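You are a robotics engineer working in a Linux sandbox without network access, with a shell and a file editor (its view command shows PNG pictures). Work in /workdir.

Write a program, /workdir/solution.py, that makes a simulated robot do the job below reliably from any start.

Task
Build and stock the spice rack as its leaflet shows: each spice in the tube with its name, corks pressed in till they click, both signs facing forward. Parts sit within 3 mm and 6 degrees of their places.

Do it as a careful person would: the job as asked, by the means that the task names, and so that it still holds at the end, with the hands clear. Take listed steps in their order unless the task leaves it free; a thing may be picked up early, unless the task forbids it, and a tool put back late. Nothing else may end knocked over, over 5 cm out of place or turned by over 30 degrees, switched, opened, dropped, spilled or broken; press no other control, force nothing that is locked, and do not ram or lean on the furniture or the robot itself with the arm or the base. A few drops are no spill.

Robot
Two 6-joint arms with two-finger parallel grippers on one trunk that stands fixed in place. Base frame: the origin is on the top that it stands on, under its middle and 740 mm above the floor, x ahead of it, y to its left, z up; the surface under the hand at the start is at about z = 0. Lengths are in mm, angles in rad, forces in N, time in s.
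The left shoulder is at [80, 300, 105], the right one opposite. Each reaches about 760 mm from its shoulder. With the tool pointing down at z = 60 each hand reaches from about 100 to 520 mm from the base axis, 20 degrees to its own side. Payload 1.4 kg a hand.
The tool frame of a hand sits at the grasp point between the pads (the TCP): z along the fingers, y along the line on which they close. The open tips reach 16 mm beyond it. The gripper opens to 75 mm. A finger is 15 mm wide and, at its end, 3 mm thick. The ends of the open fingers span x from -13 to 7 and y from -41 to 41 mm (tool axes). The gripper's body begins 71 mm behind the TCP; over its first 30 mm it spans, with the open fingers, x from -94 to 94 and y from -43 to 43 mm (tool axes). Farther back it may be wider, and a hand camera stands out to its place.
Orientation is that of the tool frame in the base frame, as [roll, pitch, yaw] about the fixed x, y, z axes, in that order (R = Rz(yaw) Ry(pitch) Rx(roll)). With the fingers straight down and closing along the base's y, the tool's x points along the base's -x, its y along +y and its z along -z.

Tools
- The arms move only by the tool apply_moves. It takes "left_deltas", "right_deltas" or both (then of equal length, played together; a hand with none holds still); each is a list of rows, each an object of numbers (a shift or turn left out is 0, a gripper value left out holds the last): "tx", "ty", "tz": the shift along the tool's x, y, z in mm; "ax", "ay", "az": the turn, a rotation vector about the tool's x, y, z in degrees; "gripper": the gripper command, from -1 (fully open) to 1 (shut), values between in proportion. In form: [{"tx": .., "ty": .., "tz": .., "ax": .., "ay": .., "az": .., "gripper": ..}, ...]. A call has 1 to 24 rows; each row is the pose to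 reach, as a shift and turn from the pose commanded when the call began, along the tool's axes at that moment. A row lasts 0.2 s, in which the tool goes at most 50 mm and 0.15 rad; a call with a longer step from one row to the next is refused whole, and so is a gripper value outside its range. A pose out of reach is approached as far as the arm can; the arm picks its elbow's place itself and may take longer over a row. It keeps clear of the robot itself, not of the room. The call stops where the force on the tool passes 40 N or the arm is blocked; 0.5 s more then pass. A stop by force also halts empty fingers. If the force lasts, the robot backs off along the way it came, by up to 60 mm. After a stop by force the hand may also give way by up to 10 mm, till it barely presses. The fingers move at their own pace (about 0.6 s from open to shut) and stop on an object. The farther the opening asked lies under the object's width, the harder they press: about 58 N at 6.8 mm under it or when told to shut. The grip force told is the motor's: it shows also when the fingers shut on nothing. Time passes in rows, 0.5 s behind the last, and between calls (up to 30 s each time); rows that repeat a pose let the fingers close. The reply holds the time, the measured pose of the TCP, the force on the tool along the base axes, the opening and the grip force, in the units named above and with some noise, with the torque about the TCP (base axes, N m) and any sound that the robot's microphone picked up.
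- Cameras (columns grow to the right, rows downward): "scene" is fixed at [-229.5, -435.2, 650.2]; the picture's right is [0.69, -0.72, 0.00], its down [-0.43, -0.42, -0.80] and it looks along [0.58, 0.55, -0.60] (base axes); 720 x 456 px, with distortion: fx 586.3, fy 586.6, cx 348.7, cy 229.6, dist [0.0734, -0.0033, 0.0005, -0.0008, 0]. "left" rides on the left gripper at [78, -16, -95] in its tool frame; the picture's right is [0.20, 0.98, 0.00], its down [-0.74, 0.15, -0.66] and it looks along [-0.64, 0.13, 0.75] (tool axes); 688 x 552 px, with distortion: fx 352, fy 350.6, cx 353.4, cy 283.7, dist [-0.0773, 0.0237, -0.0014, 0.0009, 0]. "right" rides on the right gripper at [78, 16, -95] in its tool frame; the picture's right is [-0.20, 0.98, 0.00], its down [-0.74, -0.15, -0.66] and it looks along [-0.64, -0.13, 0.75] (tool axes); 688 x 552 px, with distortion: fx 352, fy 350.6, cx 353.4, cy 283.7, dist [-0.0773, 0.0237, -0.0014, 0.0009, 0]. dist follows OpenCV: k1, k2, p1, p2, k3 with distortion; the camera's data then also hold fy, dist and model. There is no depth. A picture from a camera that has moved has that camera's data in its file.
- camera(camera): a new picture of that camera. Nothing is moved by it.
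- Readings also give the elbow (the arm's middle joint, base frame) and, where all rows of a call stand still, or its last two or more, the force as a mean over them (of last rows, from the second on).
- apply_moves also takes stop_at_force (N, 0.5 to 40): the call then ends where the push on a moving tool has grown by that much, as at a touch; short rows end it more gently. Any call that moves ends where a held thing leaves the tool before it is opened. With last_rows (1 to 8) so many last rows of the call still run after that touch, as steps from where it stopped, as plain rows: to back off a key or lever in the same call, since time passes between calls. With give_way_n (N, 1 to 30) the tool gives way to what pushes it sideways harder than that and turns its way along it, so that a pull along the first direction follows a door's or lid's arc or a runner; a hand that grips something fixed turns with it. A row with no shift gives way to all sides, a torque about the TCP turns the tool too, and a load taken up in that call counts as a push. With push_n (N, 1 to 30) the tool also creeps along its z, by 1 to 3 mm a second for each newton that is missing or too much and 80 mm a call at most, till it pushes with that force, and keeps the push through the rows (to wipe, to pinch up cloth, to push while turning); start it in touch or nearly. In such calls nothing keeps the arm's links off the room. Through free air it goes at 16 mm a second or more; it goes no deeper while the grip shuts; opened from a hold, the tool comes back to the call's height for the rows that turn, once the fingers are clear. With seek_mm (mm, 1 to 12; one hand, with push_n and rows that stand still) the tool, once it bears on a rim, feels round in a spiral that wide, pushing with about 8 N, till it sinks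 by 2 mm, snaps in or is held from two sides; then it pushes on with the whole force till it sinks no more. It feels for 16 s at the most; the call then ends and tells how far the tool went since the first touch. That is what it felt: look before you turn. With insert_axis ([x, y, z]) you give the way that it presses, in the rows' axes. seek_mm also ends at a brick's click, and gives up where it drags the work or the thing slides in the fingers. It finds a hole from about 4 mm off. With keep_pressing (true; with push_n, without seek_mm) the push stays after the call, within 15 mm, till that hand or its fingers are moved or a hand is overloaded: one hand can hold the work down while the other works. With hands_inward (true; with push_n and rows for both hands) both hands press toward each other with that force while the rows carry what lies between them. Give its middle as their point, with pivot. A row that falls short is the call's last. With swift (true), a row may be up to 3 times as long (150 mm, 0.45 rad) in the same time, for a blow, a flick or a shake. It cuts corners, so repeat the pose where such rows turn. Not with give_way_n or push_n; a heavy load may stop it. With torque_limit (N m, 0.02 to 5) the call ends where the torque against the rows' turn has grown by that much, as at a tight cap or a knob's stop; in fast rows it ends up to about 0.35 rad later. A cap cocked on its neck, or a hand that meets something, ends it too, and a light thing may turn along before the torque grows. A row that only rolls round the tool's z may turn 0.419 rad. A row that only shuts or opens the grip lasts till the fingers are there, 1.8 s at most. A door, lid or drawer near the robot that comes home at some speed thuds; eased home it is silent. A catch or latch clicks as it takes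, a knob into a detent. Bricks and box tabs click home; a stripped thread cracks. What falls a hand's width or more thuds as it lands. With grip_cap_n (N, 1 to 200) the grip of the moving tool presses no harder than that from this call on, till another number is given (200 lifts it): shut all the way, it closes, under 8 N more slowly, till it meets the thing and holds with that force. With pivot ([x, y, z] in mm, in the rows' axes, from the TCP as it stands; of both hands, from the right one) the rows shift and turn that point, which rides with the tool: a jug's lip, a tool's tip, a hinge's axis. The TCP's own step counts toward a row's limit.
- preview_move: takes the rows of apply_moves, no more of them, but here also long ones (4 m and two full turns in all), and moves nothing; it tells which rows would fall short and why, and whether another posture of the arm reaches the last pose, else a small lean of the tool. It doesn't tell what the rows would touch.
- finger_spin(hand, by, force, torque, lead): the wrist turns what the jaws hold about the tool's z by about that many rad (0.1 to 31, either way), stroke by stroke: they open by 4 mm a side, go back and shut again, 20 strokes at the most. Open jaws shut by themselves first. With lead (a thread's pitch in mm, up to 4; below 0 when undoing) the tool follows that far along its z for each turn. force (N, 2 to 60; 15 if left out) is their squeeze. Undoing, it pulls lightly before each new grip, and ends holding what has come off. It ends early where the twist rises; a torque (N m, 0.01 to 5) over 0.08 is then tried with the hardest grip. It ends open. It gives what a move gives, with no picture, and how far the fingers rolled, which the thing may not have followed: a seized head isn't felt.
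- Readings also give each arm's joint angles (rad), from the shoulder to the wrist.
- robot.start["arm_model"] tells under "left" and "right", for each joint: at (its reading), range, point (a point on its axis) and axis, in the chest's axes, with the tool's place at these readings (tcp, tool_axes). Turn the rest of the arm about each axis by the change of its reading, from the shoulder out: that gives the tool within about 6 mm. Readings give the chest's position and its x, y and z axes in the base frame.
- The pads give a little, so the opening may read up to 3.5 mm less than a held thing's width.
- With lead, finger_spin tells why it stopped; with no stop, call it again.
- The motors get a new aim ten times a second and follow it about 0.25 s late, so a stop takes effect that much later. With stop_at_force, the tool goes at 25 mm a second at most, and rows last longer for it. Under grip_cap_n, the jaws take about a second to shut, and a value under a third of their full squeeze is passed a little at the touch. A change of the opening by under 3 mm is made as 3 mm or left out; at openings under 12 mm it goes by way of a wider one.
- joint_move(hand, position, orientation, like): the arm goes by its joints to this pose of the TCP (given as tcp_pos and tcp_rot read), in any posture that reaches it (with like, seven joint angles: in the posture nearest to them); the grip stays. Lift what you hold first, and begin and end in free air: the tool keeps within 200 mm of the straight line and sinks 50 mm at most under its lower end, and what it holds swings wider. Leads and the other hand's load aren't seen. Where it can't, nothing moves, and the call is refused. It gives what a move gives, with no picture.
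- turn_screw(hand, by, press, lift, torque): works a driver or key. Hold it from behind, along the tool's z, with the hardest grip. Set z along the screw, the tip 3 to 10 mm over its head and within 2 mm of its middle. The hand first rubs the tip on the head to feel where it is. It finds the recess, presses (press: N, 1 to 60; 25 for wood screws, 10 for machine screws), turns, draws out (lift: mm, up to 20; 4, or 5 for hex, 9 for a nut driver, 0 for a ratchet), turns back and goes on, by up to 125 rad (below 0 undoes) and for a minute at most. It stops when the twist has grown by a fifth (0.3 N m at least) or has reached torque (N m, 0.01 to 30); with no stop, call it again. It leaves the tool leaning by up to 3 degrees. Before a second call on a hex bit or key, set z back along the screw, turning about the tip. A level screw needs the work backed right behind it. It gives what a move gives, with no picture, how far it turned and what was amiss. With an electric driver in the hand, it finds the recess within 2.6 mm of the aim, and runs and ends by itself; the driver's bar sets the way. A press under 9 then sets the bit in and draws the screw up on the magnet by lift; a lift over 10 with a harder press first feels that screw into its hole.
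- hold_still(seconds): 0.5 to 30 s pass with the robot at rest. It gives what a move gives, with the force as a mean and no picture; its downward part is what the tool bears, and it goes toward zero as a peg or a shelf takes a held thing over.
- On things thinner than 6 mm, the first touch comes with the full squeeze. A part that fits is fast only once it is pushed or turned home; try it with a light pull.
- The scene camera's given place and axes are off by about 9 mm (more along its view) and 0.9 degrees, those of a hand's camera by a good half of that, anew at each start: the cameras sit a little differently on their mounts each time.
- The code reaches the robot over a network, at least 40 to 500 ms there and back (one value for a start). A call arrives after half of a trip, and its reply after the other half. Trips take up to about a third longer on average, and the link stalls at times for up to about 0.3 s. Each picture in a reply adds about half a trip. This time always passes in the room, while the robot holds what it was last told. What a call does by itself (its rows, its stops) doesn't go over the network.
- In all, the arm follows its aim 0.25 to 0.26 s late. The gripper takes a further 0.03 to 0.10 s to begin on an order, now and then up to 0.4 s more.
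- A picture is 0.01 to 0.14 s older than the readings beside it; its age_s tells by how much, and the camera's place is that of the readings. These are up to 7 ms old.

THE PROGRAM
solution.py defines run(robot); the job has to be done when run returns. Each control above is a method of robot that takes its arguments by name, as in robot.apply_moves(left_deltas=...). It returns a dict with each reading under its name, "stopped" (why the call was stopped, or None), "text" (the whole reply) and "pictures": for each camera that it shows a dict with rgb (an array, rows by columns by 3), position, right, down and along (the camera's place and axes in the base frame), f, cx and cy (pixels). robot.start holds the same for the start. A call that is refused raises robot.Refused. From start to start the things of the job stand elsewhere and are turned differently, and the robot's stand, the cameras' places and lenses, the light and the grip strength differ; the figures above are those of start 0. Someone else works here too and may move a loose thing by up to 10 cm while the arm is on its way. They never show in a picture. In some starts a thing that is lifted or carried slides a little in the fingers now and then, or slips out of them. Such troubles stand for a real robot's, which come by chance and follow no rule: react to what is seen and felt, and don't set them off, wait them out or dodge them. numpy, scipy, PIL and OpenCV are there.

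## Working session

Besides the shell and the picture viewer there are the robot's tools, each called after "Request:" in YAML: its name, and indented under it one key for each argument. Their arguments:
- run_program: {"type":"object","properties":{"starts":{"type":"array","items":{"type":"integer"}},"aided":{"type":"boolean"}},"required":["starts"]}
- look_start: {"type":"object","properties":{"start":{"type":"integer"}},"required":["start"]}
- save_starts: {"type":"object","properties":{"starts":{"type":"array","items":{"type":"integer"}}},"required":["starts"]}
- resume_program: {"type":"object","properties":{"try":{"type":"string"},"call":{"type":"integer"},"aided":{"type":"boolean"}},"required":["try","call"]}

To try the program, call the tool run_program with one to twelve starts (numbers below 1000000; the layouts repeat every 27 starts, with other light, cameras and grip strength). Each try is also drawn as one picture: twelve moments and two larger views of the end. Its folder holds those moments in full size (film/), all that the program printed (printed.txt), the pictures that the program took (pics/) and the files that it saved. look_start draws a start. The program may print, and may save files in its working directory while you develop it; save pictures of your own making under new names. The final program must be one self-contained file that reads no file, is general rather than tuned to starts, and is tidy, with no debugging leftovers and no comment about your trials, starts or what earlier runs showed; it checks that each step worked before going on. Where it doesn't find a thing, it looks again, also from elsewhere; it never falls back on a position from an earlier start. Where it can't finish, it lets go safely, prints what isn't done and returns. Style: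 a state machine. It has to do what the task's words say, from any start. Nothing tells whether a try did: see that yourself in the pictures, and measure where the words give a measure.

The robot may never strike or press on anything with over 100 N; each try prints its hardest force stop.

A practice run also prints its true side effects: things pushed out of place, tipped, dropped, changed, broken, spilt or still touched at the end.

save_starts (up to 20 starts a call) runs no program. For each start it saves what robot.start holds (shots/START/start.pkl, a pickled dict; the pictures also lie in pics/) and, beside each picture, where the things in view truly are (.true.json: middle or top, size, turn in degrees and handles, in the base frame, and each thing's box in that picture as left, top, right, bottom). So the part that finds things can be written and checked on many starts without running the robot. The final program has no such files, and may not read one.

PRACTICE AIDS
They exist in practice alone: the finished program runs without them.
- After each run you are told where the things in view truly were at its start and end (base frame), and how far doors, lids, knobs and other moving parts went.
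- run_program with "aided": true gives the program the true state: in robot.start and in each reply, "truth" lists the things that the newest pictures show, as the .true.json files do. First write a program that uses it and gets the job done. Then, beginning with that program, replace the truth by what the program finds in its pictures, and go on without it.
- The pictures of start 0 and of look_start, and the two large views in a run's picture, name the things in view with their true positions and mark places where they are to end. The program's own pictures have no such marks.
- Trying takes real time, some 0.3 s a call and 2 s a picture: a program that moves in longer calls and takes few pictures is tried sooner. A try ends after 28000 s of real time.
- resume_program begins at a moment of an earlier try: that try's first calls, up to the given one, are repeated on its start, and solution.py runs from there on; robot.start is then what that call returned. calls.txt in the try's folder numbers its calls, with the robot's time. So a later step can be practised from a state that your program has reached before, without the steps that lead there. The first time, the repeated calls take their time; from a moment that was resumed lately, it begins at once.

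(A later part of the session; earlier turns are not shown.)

```bash
cd /workdir && wc -l lib/*.py src/*.py tools/*.py
```

```text
   220 lib/10_geometry.py
    53 lib/20_hand.py
   145 lib/30_shapes.py
   211 lib/40_vision.py
   194 lib/50_calibrate.py
   194 lib/60_parts.py
   173 lib/65_find.py
   175 lib/70_arm.py
   239 lib/75_bench.py
   382 lib/80_plan.py
   393 lib/90_job.py
    77 src/e1.py
    21 src/e2.py
    76 src/e3.py
    14 src/head.py
    82 src/kin.py
    21 src/p1.py
    28 src/p2.py
    26 src/p3.py
    37 src/p4.py
    26 src/probe_head.py
    15 src/s1.py
    93 src/wrap.py
    35 tools/align.py
    14 tools/calcheck.py
    12 tools/clut.py
    32 tools/corkfit.py
    32 tools/design.py
    15 tools/det1.py
    14 tools/det2.py
   206 tools/dev.py
    29 tools/dims.py
     7 tools/ed.py
    13 tools/find1.py
    10 tools/find2.py
    61 tools/fing.py
    29 tools/fitk.py
    35 tools/free.py
    16 tools/hdr.py
    24 tools/hdr2.py
    19 tools/hdr3.py
    19 tools/hdr4.py
    16 tools/kin0.py
    17 tools/lev.py
    12 tools/lg.py
  2205 tools/lib_all.py
    10 tools/mkexp.py
    13 tools/mont.py
    12 tools/pecks.py
    17 tools/plans.py
    12 tools/rimfit.py
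    15 tools/selfc.py
    72 tools/sfm.py
    12 tools/sheet.py
    18 tools/sit.py
    23 tools/stiff.py
    15 tools/tints.py
     9 tools/tr.py
    17 tools/weak.py
  6012 total
```

```bash
cd /workdir && cat lib/90_job.py
```

```text
# ---------------------------------------------------------------------------------------------
# The job
# ---------------------------------------------------------------------------------------------

SURVEY_POSES = {
    "left": ((85, 280, 200, 20, -90, 35), (80, 260, 200, 15, 10, 20), (45, 330, 210, 15, 80, 15), (25, 240, 200, 15, 0, 0),
             (45, 220, 240, 30, -100, 10), (10, 310, 240, 25, -110, 25), (-5, 300, 210, 15, -40, 15),
             (-5, 200, 210, 18, 20, -15), (-30, 220, 200, 15, -20, 0), (-25, 320, 210, 25, -110, 35),
             (-45, 240, 220, 25, -110, 15), (-55, 260, 200, 15, -10, 10), (-40, 340, 200, 20, 40, -15),
             (-65, 170, 240, 35, 110, 0)),
    "right": ((-5, 240, 200, 15, -90, -5), (5, 300, 210, 15, -30, 15), (10, 210, 200, 15, 20, -15), (35, 220, 200, 15, -10, 0),
              (30, 230, 220, 30, 90, -25), (40, 330, 220, 25, 110, -35), (60, 270, 220, 35, 110, -35),
              (55, 260, 200, 15, 10, -10), (45, 340, 200, 20, -40, 15), (65, 170, 240, 35, -110, 0))}
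SEARCH_RADII = (90, 160, 300, 600)
PECKS = 1.3 * np.array([(0, 0), (-1, 0), (1, 0), (-2, 0), (2, 0), (0, 1), (0, -1), (-1, 1), (1, -1), (-1, -1), (1, 1),
                        (-3, 0), (3, 0), (0, 2), (0, -2)])
CLICK_FORCES = (12, 20, 26, 32)
TIGHT_GRIP = np.array([2.5, 0.6, 1.2, 0.5 * DEG, 0.7 * DEG, 0.5 * DEG])
SLIPPED_GRIP = np.array([5, 0.6, 5, 0.5 * DEG, 7 * DEG, 0.5 * DEG])
MOST_TRIES = 7
MOST_TROUBLES = 30


class State(Enum):
    WAKE = auto()
    SURVEY = auto()
    CHOOSE = auto()
    SEARCH = auto()
    REACH = auto()
    GRASP = auto()
    CARRY = auto()
    FIT = auto()
    SET_DOWN = auto()
    REGRIP = auto()
    RELEASE = auto()
    CHECK = auto()
    INSPECT = auto()
    RECOVER = auto()
    GIVE_UP = auto()
    DONE = auto()


class Job:
    """The state machine. Each state is the method of its name, which returns the next state.

    One arm works at a time, while the other is parked. hold is the hold that it is making for or has.
    """

    def __init__(self, robot):
        self.robot = robot
        self.arms = [Arm(robot, hand) for hand in SIDE]
        self.bench = Bench()
        self.part = self.wanted = self.hold = self.way_back = None
        self.legs = []
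        self.carrying = False
        self.tries = Counter()
        self.searches = Counter()

    def run(self):
        state, troubles = State.WAKE, 0
        while state is not State.DONE:
            try:
                state = getattr(self, state.name.lower())()
            except (Trouble, self.robot.Refused) as trouble:
                print(f"{state.name}: {trouble}")
                troubles += 1
                state = State.RECOVER if troubles < MOST_TROUBLES else State.GIVE_UP

    # Getting about

    def load(self):
        return apply(inv(self.hold.grip.tool), self.part.shape.cloud) if self.carrying else None

    def travel(self, q):
        arm = self.arm
        way = route(arm, q, self.bench.obstacles(), self.load()) or route(arm, q, self.bench.things(), self.load())
        if way is None:
            raise Trouble(f"the {arm.hand} arm has no free way")
        arm.follow(way)
        if np.abs(arm.q - q).max() > 6 * DEG:
            arm.barred.append(q)
            arm.anchor()
            raise Trouble(f"the {arm.hand} arm fell short")

    def park(self):
        self.travel(parking(self.arm.hand))
        if not self.arm.anchored:
            self.arm.anchor()

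    def use(self, arm):
        if arm is not self.arm:
            self.park()
            self.arm = arm

    def look_over(self, points, weights, count):
        """New pictures from wherever the points can be seen best."""
        arms = [self.arm] if self.carrying else self.arms
        chosen = choose_lookouts(arms, points, weights, self.bench.obstacles(), count, self.load())
        pictures = []
        for arm, q in sorted(chosen, key=lambda option: option[0] is not self.arm):
            self.use(arm)
            self.travel(q)
            pictures.append(arm.picture())
        return pictures

    # Finding out where things are

    def wake(self):
        for arm in self.arms:
            arm.rise()
            arm.anchor()
            for swing in (25, 0, 45):
                arm.follow([inverse(arm.hand, polar_pose(arm.hand, swing * SIDE[arm.hand], 250, 300, 65))])
                if arm.find_camera() > 0.6:
                    break
            arm.follow([parking(arm.hand)])
        return State.SURVEY

    def survey(self):
        pictures = []
        for arm in self.arms:
            for numbers in SURVEY_POSES[arm.hand]:
                arm.follow([inverse(arm.hand, polar_pose(arm.hand, *numbers))])
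                pictures.append(arm.picture())
            arm.follow([parking(arm.hand)])
        self.bench.learn(pictures)
        return State.CHOOSE

    def search(self):
        """Looks for a part, first near where it was last known to be, and each time farther afield."""
        bench, part = self.bench, self.wanted
        radius = SEARCH_RADII[self.searches[part] % len(SEARCH_RADII)]
        self.searches[part] += 1
        if part.last_place is None:
            weights = bench.unseen * np.exp(-(norm(TABLE_POINTS - bench.base.middle()) / 350) ** 2)
        else:
            weights = np.exp(-(norm((TABLE_POINTS - part.last_place)[:, :2]) / radius) ** 2)
        pictures = self.look_over(TABLE_POINTS, weights, 6)
        bench.note_seen(pictures)
        bench.find(part, Overview(pictures, TABLE_LOW, TABLE_HIGH))
        print(f"{part.name}: {'not found' if part.T is None else 'found'}")
        if part.T is not None:
            self.searches[part] = 0
        return State.CARRY if self.carrying else State.CHOOSE

    # Deciding what to do next

    def choose(self):
        waiting = [part for part in self.bench.parts if not part.fitted]
        if not waiting:
            return State.INSPECT
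        due = [part for part in waiting if part.step == waiting[0].step]
        for part in self.bench.parts:
            if part.T is None and self.searches[part] < len(SEARCH_RADII) * (2 if part in due else 1):
                self.wanted = part
                return State.SEARCH
        if waiting[0] is self.bench.base and self.bench.base.T is not None and self.bench.faces_forward():
            self.bench.base.fitted = True
            return State.CHOOSE
        for part in sorted(due, key=lambda part: self.tries[part]):
            if part.T is not None and self.tries[part] < MOST_TRIES and (legs := self.plan(part)):
                self.part, self.legs = part, legs
                self.tries[part] += 1
                return State.REACH
        return State.GIVE_UP

    def plan(self, part):
        """The legs that take a part to its seat, or None."""
        for things in (self.bench.obstacles(part), self.bench.things(part)):
            for _ in range(5):
                legs = plan_trip(self.arms, part, Site(part, part.T, things), self.bench.seat_site(part, things), things)
                if legs is None:
                    break
                if all(hold.allowed() for leg in legs for hold in (leg.pick, leg.place)):
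                    return legs
        return None

    # Picking a part up

    def reach(self):
        """Brings the open hand near the part, and looks whether it is still there."""
        hold = self.hold = self.legs[0].pick
        self.use(hold.arm)
        self.arm.open_to(hold.grip.opening)
        self.travel(self.arm.angles(hold.outside()))
        return self.aim_at_part(State.GRASP)

    def aim_at_part(self, then):
        part, hold = self.part, self.hold
        T = self.bench.spot([self.arm.picture()], part, hold.T)
        if T is None:
            part.lose()
            raise Trouble(f"the {part.name} isn't where it was")
        moved = norm(apply(T, part.shape.cloud) - apply(hold.T, part.shape.cloud)).max()
        part.T = hold.T = T
        if moved > 10:
            raise Trouble(f"the {part.name} has been moved")
        return then

    def grasp(self):
        arm, hold = self.arm, self.hold
        self.way_back = hold.outside()
        arm.slide(hold.outside())
        arm.slide(shifted(hold.tool(), 3 * unit(hold.back)))
        arm.settle(hold.tool(), tolerance=1.0)
        return self.take()

    def take(self):
        """Shuts the fingers on the part and lifts it out."""
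        arm, hold, part = self.arm, self.hold, self.part
        arm.shut(part.kind.squeeze)
        if not hold.grip.fits(arm.gap):
            part.lose()
            raise Trouble(f"the fingers missed the {part.name}")
        hold.grip = hold.grip.as_taken(inv(hold.T) @ arm.T)
        part.lose()
        self.carrying = True
        arm.slide(hold.tool(hold.rise), 0.15)
        self.way_back = None
        self.look_at_grip()
        return State.CARRY

    def look_at_grip(self):
        """Makes sure that the part is in the hand, and finds how it sits there. Returns the picture."""
        arm, hold, part = self.arm, self.hold, self.part
        if not hold.grip.fits(arm.gap):
            raise Trouble(f"the {part.name} has left the fingers")
        picture = arm.picture()
        tool = picture.T @ inv(arm.calibration.mount)
        T = tool @ inv(hold.grip.tool)
        others = self.bench.things()
        steady, fit = locate([picture], part.shape, T, TIGHT_GRIP, others, (4, 2), tool)
        slipped, slipped_fit = locate([picture], part.shape, T, SLIPPED_GRIP, others, (10, 6, 3), tool)
        T = slipped if slipped_fit.support > fit.support + 0.1 else steady
        hold.grip = replace(hold.grip, tool=inv(T) @ tool)
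        return picture

    # Putting it in its place

    def carry(self):
        planned, part = self.legs[0].place, self.part
        if self.bench.base.T is None and part is not self.bench.base:
            self.wanted = self.bench.base
            return State.SEARCH
        self.hold = replace(planned, grip=self.hold.grip)
        self.travel(self.arm.angles(self.hold.tool(self.hold.rise)))
        return State.FIT if len(self.legs) == 1 and part.host else State.SET_DOWN

    def height(self):
        """How high the held part is over its place."""
        return (self.arm.T @ inv(self.hold.grip.tool))[2, 3] - self.hold.T[2, 3]

    def tip(self):
        """The foot of the held part, in tool axes."""
        return inv(self.hold.grip.tool)[:3, 3]

    def sink(self, height, offset=ORIGIN):
        """Lowers the held part, never far beyond where it has got to. Returns whether it got nearly that low."""
        step = 8
        while True:
            before = self.height()
            aim = max(height, before - step)
            self.arm.ease(shifted(self.hold.tool(aim), offset), 16)
            if self.height() > aim + 4.5 or aim == height:
                return self.height() < height + 5
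            step = 12

    def aim_at_seat(self):
        """Looks at the held part and at the rack together, and moves the aim to where the seat is."""
        bench, hold, part = self.bench, self.hold, self.part
        picture = self.look_at_grip()
        load = Thing(part.name, part.shape, self.arm.T @ inv(hold.grip.tool))
        bench.locate_rack([picture], hold.T[:3, 3], [load])
        hold.T = shifted(min(part.kind.alike(bench.base.T @ part.seat), key=lambda T: norm(T[:3, 0] - hold.T[:3, 0])),
                         part.kind.drop * Z)
        if part.host.shape is TUBE:
            hold.T = shifted(hold.T, bench.tube_sway([picture], part.host, [load]))

    def fit(self):
        """Puts the part into its seat. Where it meets the rim, it tries beside that, mostly along the line of sight."""
        arm, hold, kind = self.arm, self.hold, self.part.kind
        rim = kind.entry - kind.drop
        self.way_back = hold.tool(hold.rise)
        for along, across in PECKS:
            self.aim_at_seat()
            ahead = unit((hold.T[:3, 3] - arm.calibration.camera(arm.q)[:3, 3]) * [1, 1, 0])
            offset = along * ahead + across * np.cross(Z, ahead)
            arm.settle(shifted(hold.tool(rim + 3), offset), self.tip())
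            if self.sink(rim - 6, offset) and self.height() < rim - 2.5 and self.sink(0 if kind.drop else -2, offset):
                self.press()
                self.aim_at_seat()
                if self.height() < 4:
                    return State.RELEASE
            arm.slide(hold.tool(hold.rise), 0.1)
        raise Trouble(f"the {self.part.name} doesn't go in")

    def press(self):
        """Pushes the part home, a cork till it clicks, and takes the load off again."""
        arm, kind = self.arm, self.part.kind
        arm.heard = ""
        for force in CLICK_FORCES if kind is CORK_KIND else (kind.push,) if kind.push else ():
            arm.ease(arm.T, 10, 0.6, -force * Z, self.tip())
            if "snap" in arm.heard or "click" in arm.heard:
                break
        if kind.push:
            arm.ease(arm.T, 8, 0.6)

    def set_down(self):
        """Stands the part on the table."""
        self.way_back = self.hold.tool(self.hold.rise)
        self.look_at_grip()
        self.arm.settle(self.hold.tool(4), self.tip(), 1.0)
        if not self.sink(-2):
            raise Trouble(f"something is under the {self.part.name}")
        self.arm.ease(self.arm.T, 8, 0.6)
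        return State.RELEASE if self.part.kind.rests else State.REGRIP

    def regrip(self):
        """Takes another hold of a sign that stands on the table, between loosened fingers."""
        arm, old = self.arm, self.legs.pop(0).place
        way = regrip_way(old, self.legs[0].pick, self.bench.things())
        self.hold = self.legs[0].pick
        arm.open_to(LOOSE_GAP)
        arm.follow(way, 0.2)
        arm.settle(self.hold.tool(), tolerance=1.0)
        self.part.T = self.hold.T
        return self.take()

    def release(self):
        arm, hold, part = self.arm, self.hold, self.part
        if part.shape is HEADER:
            arm.settle(hold.tool(self.height()))
        arm.open_to(min(OPEN, hold.grip.width + 2 * RELEASE_PLAY))
        self.carrying, part.T, self.way_back = False, hold.T, hold.outside()
        arm.slide(hold.outside(), 0.15)
        self.way_back = None
        self.legs.pop(0)
        return State.REACH if self.legs else State.CHECK

    def check(self):
        bench, part = self.bench, self.part
        part.fitted = True
        bench.move_rack(bench.base.T)
        pictures = [self.arm.picture()]
        bench.locate_rack(pictures, part.T[:3, 3])
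        if part is bench.base:
            bench.orient_base(self.look_over(apply(part.T, LABEL), np.ones(len(LABEL)), 2))
            part.fitted = bench.faces_forward()
        else:
            bench.sits(pictures, part)
        print(f"{part.name}: in place")
        return State.CHOOSE

    def inspect(self):
        bench = self.bench
        points = np.vstack([apply(part.T, part.shape.edges[::8, :3]) for part in bench.parts])
        for picture in self.look_over(points, np.ones(len(points)), 3):
            bench.locate_rack([picture], bench.base.middle())
            for part in bench.parts[1:]:
                bench.sits([picture], part)
        self.park()
        print("The spice rack is built and stocked.")
        return State.DONE

    # When things go wrong

    def recover(self):
        """Lets the arm get clear, and notes whether it still has its part."""
        arm = self.arm
        if self.carrying and not self.hold.grip.fits(arm.gap):
            self.carrying, self.part.last_place = False, arm.T[:3, 3]
        if self.way_back is not None:
            way_back, self.way_back = self.way_back, None
            if not self.carrying:
                arm.open_to(self.hold.grip.opening)
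            arm.slide(way_back, 0.15)
        if not arm.anchored:
            arm.anchor()
        if not self.carrying:
            return State.CHOOSE
        self.tries[self.part] += 1
        return State.CARRY if self.tries[self.part] < MOST_TRIES else State.GIVE_UP

    def give_up(self):
        print("Not done: " + ", ".join(part.name for part in self.bench.parts if not part.fitted))
        return State.DONE


def run(robot):
    Job(robot).run()
```

```bash
cd /workdir && cat lib/10_geometry.py lib/20_hand.py lib/30_shapes.py
```

```text
"""Builds and stocks the spice rack, following the steps of its leaflet.

The arms first calibrate themselves from their own pictures. The parts are then found by colour and
by fitting their edges, and a state machine takes each of them through planning, picking, carrying,
fitting and checking. Lengths are in mm and angles in rad; a pose is a 4 x 4 matrix.
"""

import contextlib
import copy
import functools
import heapq
import itertools
import math
from collections import Counter
from dataclasses import dataclass, replace
from enum import Enum, auto

import cv2
import numpy as np
from scipy import ndimage
from scipy.spatial import ConvexHull, cKDTree
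from scipy.spatial.transform import Rotation

# ---------------------------------------------------------------------------------------------
# Geometry
# ---------------------------------------------------------------------------------------------

DEG = math.pi / 180
X, Y, Z = np.eye(3)
ORIGIN = np.zeros(3)


def rot_x(a):
    c, s = math.cos(a), math.sin(a)
    return np.array([[1, 0, 0], [0, c, -s], [0, s, c]])


def rot_y(a):
    c, s = math.cos(a), math.sin(a)
    return np.array([[c, 0, s], [0, 1, 0], [-s, 0, c]])


def rot_z(a):
    c, s = math.cos(a), math.sin(a)
    return np.array([[c, -s, 0], [s, c, 0], [0, 0, 1]])


def turn(vector):
    return cv2.Rodrigues(np.array(vector, float))[0]


def turn_vector(R):
    return Rotation.from_matrix(R).as_rotvec()


def pose(R=None, p=None):
    T = np.eye(4)
    if R is not None:
        T[:3, :3] = R
    if p is not None:
        T[:3, 3] = p
    return T


def inv(T):
    return pose(T[:3, :3].T, -T[:3, :3].T @ T[:3, 3])


def apply(T, points):
    return np.asarray(points) @ T[:3, :3].T + T[:3, 3]


def shifted(T, by):
    return pose(T[:3, :3], T[:3, 3] + by)


def twist(v):
    """The pose of six numbers: a shift and a rotation vector."""
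    return pose(turn(v[3:6]), v[:3])


def untwist(T):
    return np.r_[T[:3, 3], turn_vector(T[:3, :3])]


def slid(T, v):
    """A pose moved in its own x and y, and turned about its z."""
    return T @ pose(rot_z(v[2]), (v[0], v[1], 0))


def between(A, B, share):
    R = A[:3, :3] @ turn(share * turn_vector(A[:3, :3].T @ B[:3, :3]))
    return pose(R, A[:3, 3] + share * (B[:3, 3] - A[:3, 3]))


def norm(v):
    return np.linalg.norm(v, axis=-1)


def unit(v):
    v = np.asarray(v, float)
    return v / np.maximum(norm(v), 1e-9)[..., None]


def angle_between(u, v):
    return math.acos(np.clip(unit(u) @ unit(v), -1, 1))


def cross_matrix(v):
    return np.cross(np.eye(3), v[..., None, :])


def grid(*axes):
    return np.stack(np.meshgrid(*axes, indexing="ij"), -1).reshape(-1, len(axes)).astype(float)


# ---------------------------------------------------------------------------------------------
# Kinematics
# ---------------------------------------------------------------------------------------------

SIDE = {"left": 1.0, "right": -1.0}
JOINT_LOW = np.array([-2.58, -1.535, 0.035, -1.535, -1.535, -2.059])
JOINT_HIGH = np.array([2.58, 2.059, 3.054, 1.535, 1.535, 2.059])
JOINT_AXIS = (2, 1, 1, 1, 0, 2)
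UPPER_ARM = 264.0
FOREARM = np.array([-60.0, 0.0, 245.0])
WRIST = 74.0
TOOL = np.array([44.0, 0.0, 166.3])
LINK_MASSES = ((1, 1.47, (0, 0, 132)), (2, 0.98, (-55, 0, 121)), (3, 0.47, (0, 0, 55)),
               (4, 0.40, (20, 0, 5)), (5, 0.75, (5, 0, 85)))
FLEX = np.array([0, 0.035, 0.06, 0.2, 0.7, 0]) * DEG
STIFFNESS = np.array([80, 80, 80, 10, 10, 10]) * 1000.0


def shoulder(hand):
    return np.array([60.0, 300.0 * SIDE[hand], 105.0])


def links(hand, q):
    """The frames of the six links, and last that of the tool."""
    steps = (pose(rot_z(q[0]), shoulder(hand)), pose(rot_y(q[1]), 20 * X), pose(rot_y(q[2]), UPPER_ARM * Z),
             pose(rot_y(q[3]), FOREARM), pose(rot_x(q[4]), WRIST * Z), pose(rot_z(q[5])), pose(None, TOOL))
    return list(itertools.accumulate(steps, np.matmul))


def inverse(hand, T):
    """The elbow-up joint angles for a tool pose, or None if it is too far off."""
    w = T[:3, 3] - T[:3, :3] @ TOOL - shoulder(hand)
    swing = math.atan2(w[1], w[0])
    M = rot_z(-swing) @ T[:3, :3]
    pitch = math.atan2(M[0, 2], M[2, 2]) % (2 * math.pi)
    out = math.hypot(w[0], w[1]) - 20 - WRIST * math.sin(pitch)
    up = w[2] - WRIST * math.cos(pitch)
    fore = math.hypot(FOREARM[0], FOREARM[2])
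    c = (out * out + up * up - UPPER_ARM ** 2 - fore ** 2) / (2 * UPPER_ARM * fore)
    if abs(c) > 1:
        return None
    bend = math.acos(c)
    lift = math.atan2(out, up) - math.atan2(fore * math.sin(bend), UPPER_ARM + fore * c)
    elbow = bend + math.atan2(-FOREARM[0], FOREARM[2])
    return np.array([swing, lift, elbow, pitch - lift - elbow, -math.asin(max(-1.0, min(1.0, M[1, 2]))),
                     math.atan2(M[1, 0], M[1, 1])])


def joint_room(q):
    return float(min((q - JOINT_LOW).min(), (JOINT_HIGH - q).min()))


def jacobian(hand, q, point):
    """How a point that rides on the tool moves with each joint, in mm a rad."""
    frames = links(hand, q)
    p = apply(frames[-1], point)
    return np.array([np.cross(frame[:3, axis], p - frame[:3, 3]) for frame, axis in zip(frames, JOINT_AXIS)]).T


def sag(hand, q):
    """How far each joint bends under the weight of the arm."""
    frames = links(hand, q)
    torque = np.zeros(6)
    for link, mass, centre in LINK_MASSES:
        p = apply(frames[link], centre)
        for j in range(link + 1):
            lever, axis = p - frames[j][:3, 3], frames[j][:3, JOINT_AXIS[j]]
            torque[j] += 9.81e-3 * mass * (lever[0] * axis[1] - lever[1] * axis[0])
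    return FLEX * torque


def polar_pose(hand, swing, out, height, tilt, roll=0, side=0):
    """A tool pose around an arm's own axis; the angles are in degrees."""
    R = rot_z(swing * DEG) @ rot_y(math.pi - tilt * DEG) @ rot_x(side * DEG) @ rot_z(roll * DEG)
    return pose(R, shoulder(hand) * [1, 1, 0] + rot_z(swing * DEG) @ [out, 0, height])


class Calibration:
    """What turns an arm's readings into the true poses of its tool and its camera."""

    def __init__(self, hand, told_mount):
        self.hand = hand
        self.told_mount = told_mount
        self.mount = told_mount
        self.offsets = np.zeros(6)
        self.shift = np.zeros(3)

    def set_errors(self, offsets, miss_at_home):
        """The readings are nearly right about the tool's place in the middle of the arm's range."""
        home = polar_pose(self.hand, 0, 340, 120, 0)
        self.offsets, self.shift = offsets, np.zeros(3)
        self.shift = home[:3, 3] + miss_at_home - self.tool(inverse(self.hand, home))[:3, 3]

    def tool(self, q):
        return shifted(links(self.hand, q + self.offsets + sag(self.hand, q))[-1], self.shift)

    def camera(self, q):
        return self.tool(q) @ self.mount

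    def angles(self, T):
        """The joint readings at which the tool truly has this pose, or None."""
        q = inverse(self.hand, shifted(T, -self.shift))
        return None if q is None else q - self.offsets - sag(self.hand, q - self.offsets)


# ---------------------------------------------------------------------------------------------
# The shape of a hand, in tool axes
# ---------------------------------------------------------------------------------------------

OPEN = 75.0


def prism(near, far, step=9.0):
    """Points all over a piece that runs between two rectangles, each given as (z, x0, x1, y0, y1)."""
    near, far = np.array(near, float), np.array(far, float)
    rings = []
    for z, x0, x1, y0, y1 in np.linspace(near, far, math.ceil(abs(far[0] - near[0]) / step) + 1):
        p = grid(*(np.linspace(a, b, math.ceil((b - a) / step) + 1) for a, b in ((x0, x1), (y0, y1))), [z])
        rings.append(p[np.isin(p[:, 0], (x0, x1)) | np.isin(p[:, 1], (y0, y1)) | (z == near[0])])
    return np.vstack(rings)


FINGER_PIECES = (prism((16, -8, 5.5, 0, 3), (-12, -31, 5.5, 0, 7.7), 7),
                 prism((-12, -31, 5.5, 0, 7.7), (-38, -55, 5.5, 0, 18.6), 13),
                 prism((-38, -55, 5.5, 0, 18.6), (-72, -94, 5.5, 0, 30), 18))
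PALM_PIECES = (prism((-68, -94, 6, -48, 48), (-104, -94, 6, -48, 48), 18),
               prism((-104, -75, -13, -31, 31), (-170, -75, -13, -31, 31), 22))
CAMERA_PIECES = (prism((-78, 62, 100, -38, 8), (-125, 62, 112, -38, 8), 18),
                 prism((-105, 0, 62, -25, 5), (-130, 0, 62, -25, 5), 22))
PALM_SECTION = grid(np.linspace(-94, 100, 40), [0], [-67])
FINGER_LINES = {"tip": ((5.06, 3.0, 14.8), (5.27, 6.9, -7.9)), "flank": ((5.32, 9.0, -15.3), (5.39, 22.5, -47.7)),
                "back": ((-13.2, -0.2, 7.5), (-50.5, 2.3, -33.4)), "end": ((3.9, 0.9, 16.0), (4.3, 2.1, 16.0))}


def finger_points(points, gap, side):
    return (np.asarray(points) + [0, gap / 2, 0]) * [1, side, 1]


def fingers(gap):
    return [finger_points(piece, gap, side) for piece in FINGER_PIECES for side in (-1, 1)]


@functools.cache
def hand_cloud(hand, gap):
    return np.vstack(fingers(gap) + list(PALM_PIECES) + [piece * [1, SIDE[hand], 1] for piece in CAMERA_PIECES])


def finger_outline(hand, gap):
    """Samples of those edges of the fingers that their own camera sees against the background."""
    samples = []
    for side in (-1, 1):
        for name, (a, b) in FINGER_LINES.items():
            if name == "back" and gap < (60 if side * SIDE[hand] < 0 else 30):
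                continue
            samples.append(line(finger_points(a, gap, side), finger_points(b, gap, side), 2.0))
    return np.vstack(samples)


# ---------------------------------------------------------------------------------------------
# Shapes. An edge sample is a row of a point and a direction.
# ---------------------------------------------------------------------------------------------


def line(a, b, step=4.0):
    a, b = np.array(a, float), np.array(b, float)
    n = max(1, round(norm(b - a) / step))
    return np.c_[a + ((np.arange(n) + 0.5) / n)[:, None] * (b - a), np.tile(unit(b - a), (n, 1))]


def circle(x, y, z, radius, step=3.0):
    a = np.linspace(0, 2 * math.pi, round(2 * math.pi * radius / step), endpoint=False)
    return np.c_[x + radius * np.cos(a), y + radius * np.sin(a), 0 * a + z, -np.sin(a), np.cos(a), 0 * a]


def rectangle(x, y, z, length, width, corner=0.0, step=4.0):
    p = np.array([[1, 1, 0], [-1, 1, 0], [-1, -1, 0], [1, -1, 0]]) * [length / 2, width / 2, 0] + [x, y, z]
    sides = zip(p, np.roll(p, -1, 0))
    return np.vstack([line(a + corner * unit(b - a), b - corner * unit(b - a), step) for a, b in sides])


def posts(length, width, z0, z1, step=4.0):
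    return np.vstack([line((x, y, z0), (x, y, z1), step) for x, y in grid([-1, 1], [-1, 1]) * [length / 2, width / 2]])


@dataclass
class Solid:
    """A box, or an upright cylinder, in the frame of its part."""
    centre: np.ndarray
    half: np.ndarray
    round: bool

    def blocks(self, eye, points, margin):
        """Which of the points it hides from the eye."""
        o, d, half = eye - self.centre, points - eye + 1e-9, self.half + margin
        a, b = (-half - o) / d, (half - o) / d
        enter, leave = np.minimum(a, b).max(-1), np.maximum(a, b).min(-1)
        if self.round:
            dd, od = (d[..., :2] ** 2).sum(-1), d[..., :2] @ o[:2]
            root = np.sqrt(np.maximum(od * od - dd * (o[:2] @ o[:2] - half[0] ** 2), 0))
            enter, leave = np.maximum(enter, (-od - root) / dd), np.minimum(leave, (-od + root) / dd)
        return (enter < leave) & (enter < 1) & (leave > 0)

    def distance(self, points):
        d = np.abs(points - self.centre) - self.half
        if self.round:
            d = np.stack([norm((points - self.centre)[..., :2]) - self.half[0], d[..., 2]], -1)
        return norm(np.maximum(d, 0)) + np.minimum(d.max(-1), 0)

    def surface(self, step=12.0):
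        """Points all over its surface."""
        axes = [np.linspace(-1, 1, math.ceil(2 * h / step) + 1) for h in self.half]
        p = grid(*axes)
        p = p[np.abs(p).max(1) == 1]
        if self.round:
            p[:, :2] = unit(p[:, :2]) * np.abs(p[:, :2]).max(1, keepdims=True)
        return self.centre + p * self.half


def box(length, width, z0, z1, x=0.0, y=0.0):
    return Solid(np.array([x, y, (z0 + z1) / 2]), np.array([length, width, z1 - z0]) / 2, False)


def cylinder(diameter, z0, z1):
    return Solid(np.array([0, 0, (z0 + z1) / 2]), np.array([diameter, diameter, z1 - z0]) / 2, True)


class Shape:
    """The form of a thing, whose origin is in the middle of its underside.

    Its skin is where its colour is read, and its screens are those of its solids that can't be seen through.
    """

    def __init__(self, solids, edges=(), skin=None, screens=None):
        self.solids = solids
        self.screens = screens or solids
        self.edges = np.vstack([np.zeros((0, 6)), *edges])
        self.cloud = np.vstack([s.surface() for s in solids])
        self.skin = self.cloud if skin is None else np.vstack(skin)[:, :3]
        self.height = self.cloud[:, 2].max()
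        self.middle = (self.cloud.min(0) + self.cloud.max(0)) / 2
        self.radius = norm(self.cloud - self.middle).max()
        self.round = solids[0].round

    def blocks(self, eye, points, margin):
        return np.any([s.blocks(eye, points, margin) for s in self.solids], 0)

    def hides(self, eye, points):
        return np.any([s.blocks(eye, points, 0.3) for s in self.screens], 0)

    def distance(self, points):
        return np.min([s.distance(points) for s in self.solids], 0)

    def outline(self, eye):
        """The edge samples that can be seen from the eye."""
        rows = [self.edges]
        for s in self.solids[:1] if self.round else ():
            turn_away = math.acos(min(1.0, s.half[0] / max(norm(eye[:2]), 1e-6)))
            for a in math.atan2(eye[1], eye[0]) + np.array([-turn_away, turn_away]):
                p = s.centre + s.half[0] * np.array([math.cos(a), math.sin(a), 0])
                rows.append(line(p - s.half[2] * Z, p + s.half[2] * Z, 3.0))
        rows = np.vstack(rows)
        return rows[~self.blocks(eye, rows[:, :3], -0.25)]


MORTISE_X = 90.0
SOCKET_X = (-52.0, 0.0, 52.0)
SLOT_Y = 35.0
BAND = (36.5, 58.3)

BASE = Shape([box(216, 92, 0, 22)],
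             [rectangle(0, 0, 22, 216, 92, 6, 6), rectangle(0, 0, 0, 216, 92, 6, 10)]
             + [rectangle(x, 0, 22, 13, 31, 1, 3) for x in (-MORTISE_X, MORTISE_X)]
             + [circle(x, 0, 22, 14.5) for x in SOCKET_X]
             + [line((-half, y + side, 22), (half, y + side, 22), 6)
                for half, y in ((49, SLOT_Y), (29, -SLOT_Y)) for side in (-1.8, 1.8)])
RAIL = Shape([box(216, 48, 0, 12)],
             [rectangle(0, 0, 12, 216, 48, 6, 6), rectangle(0, 0, 0, 216, 48, 6, 10)]
             + [rectangle(x, 0, 12, 13, 31, 1, 3) for x in (-MORTISE_X, MORTISE_X)]
             + [circle(x, 0, 12, 15) for x in SOCKET_X])
UPRIGHT = Shape([box(12, 46, 11, 59), box(11.6, 30, 0, 70)],
                [posts(12, 46, 12, 58, 3), posts(12, 30, 60, 69, 3), posts(12, 30, 2, 10, 3), rectangle(0, 0, 70, 11, 29, 1, 2.5),
                 rectangle(0, 0, 1, 11, 29, 1, 2.5), rectangle(0, 0, 11, 12, 46, 0, 3)]
                + [line((-6, y, 59), (6, y, 59), 2.5) for y in (-23, 23)]
                + [line((x, 16 * s, 59), (x, 23 * s, 59), 2.5) for x in (-6, 6) for s in (-1, 1)])
TUBE = Shape([cylinder(28, 1.5, 105), cylinder(24, 0, 1.5)],
             [circle(0, 0, z, 14.1, 1.5) for z in BAND] + [circle(0, 0, z, 14) for z in (1.5, 105)] + [circle(0, 0, 105.3, 12)],
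             [circle(0, 0, z, 14.1) for z in (39.5, 41.5, 53.5, 55.5)], [cylinder(28, *BAND)])
CORK = Shape([cylinder(29.8, 10.5, 23.4), cylinder(20, 0, 10.5), cylinder(26.6, 23.4, 25)],
             [circle(0, 0, z, radius, 1.7) for z, radius in ((25, 13.55), (23.4, 15), (10.5, 14.7), (0, 10))],
             [circle(0, 0, z, 15) for z in (15, 20)] + [circle(0, 0, 25, 8)])
BARK, STALK, PODS = (Shape([cylinder(2 * radius, 0, length)],
                           [circle(0, 0, z, radius, 2) for z in (0, length)] + [circle(0, 0, z, 5.8, 2) for z in ties],
                           [circle(0, 0, z, radius) for z in (28, 34, 40, 46, 52, 72, 77)])
                     for radius, length, ties in ((6, 80, ()), (6, 84, ()), (5.3, 84, (18.5, 21.5, 60.5, 63.5))))
HEADER = Shape([box(100, 3, 0, 170)], [posts(100, 3, 0, 170, 6)] + [rectangle(0, 0, z, 100, 3) for z in (0, 170)])
PRICE = Shape([box(60, 3, 0, 36)], [posts(60, 3, 0, 36, 2.5)] + [rectangle(0, 0, z, 60, 3, 0, 3) for z in (0, 36)])
CARD_STAND = Shape([box(120, 180, 0, 18), box(106, 16, 18, 40, y=69)],
                   [rectangle(0, 0, 18, 120, 180, 9, 5), rectangle(0, 0, 0, 120, 180, 9, 8)])
FILLING_STAND = Shape([box(112, 250, 0, 18)],
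                      [rectangle(0, 0, 18, 112, 250, 9, 6), rectangle(0, 0, 0, 112, 250, 9, 10)]
                      + [circle(-30, y, 18, 14.5) for y in (-90, 0, 90)])
```

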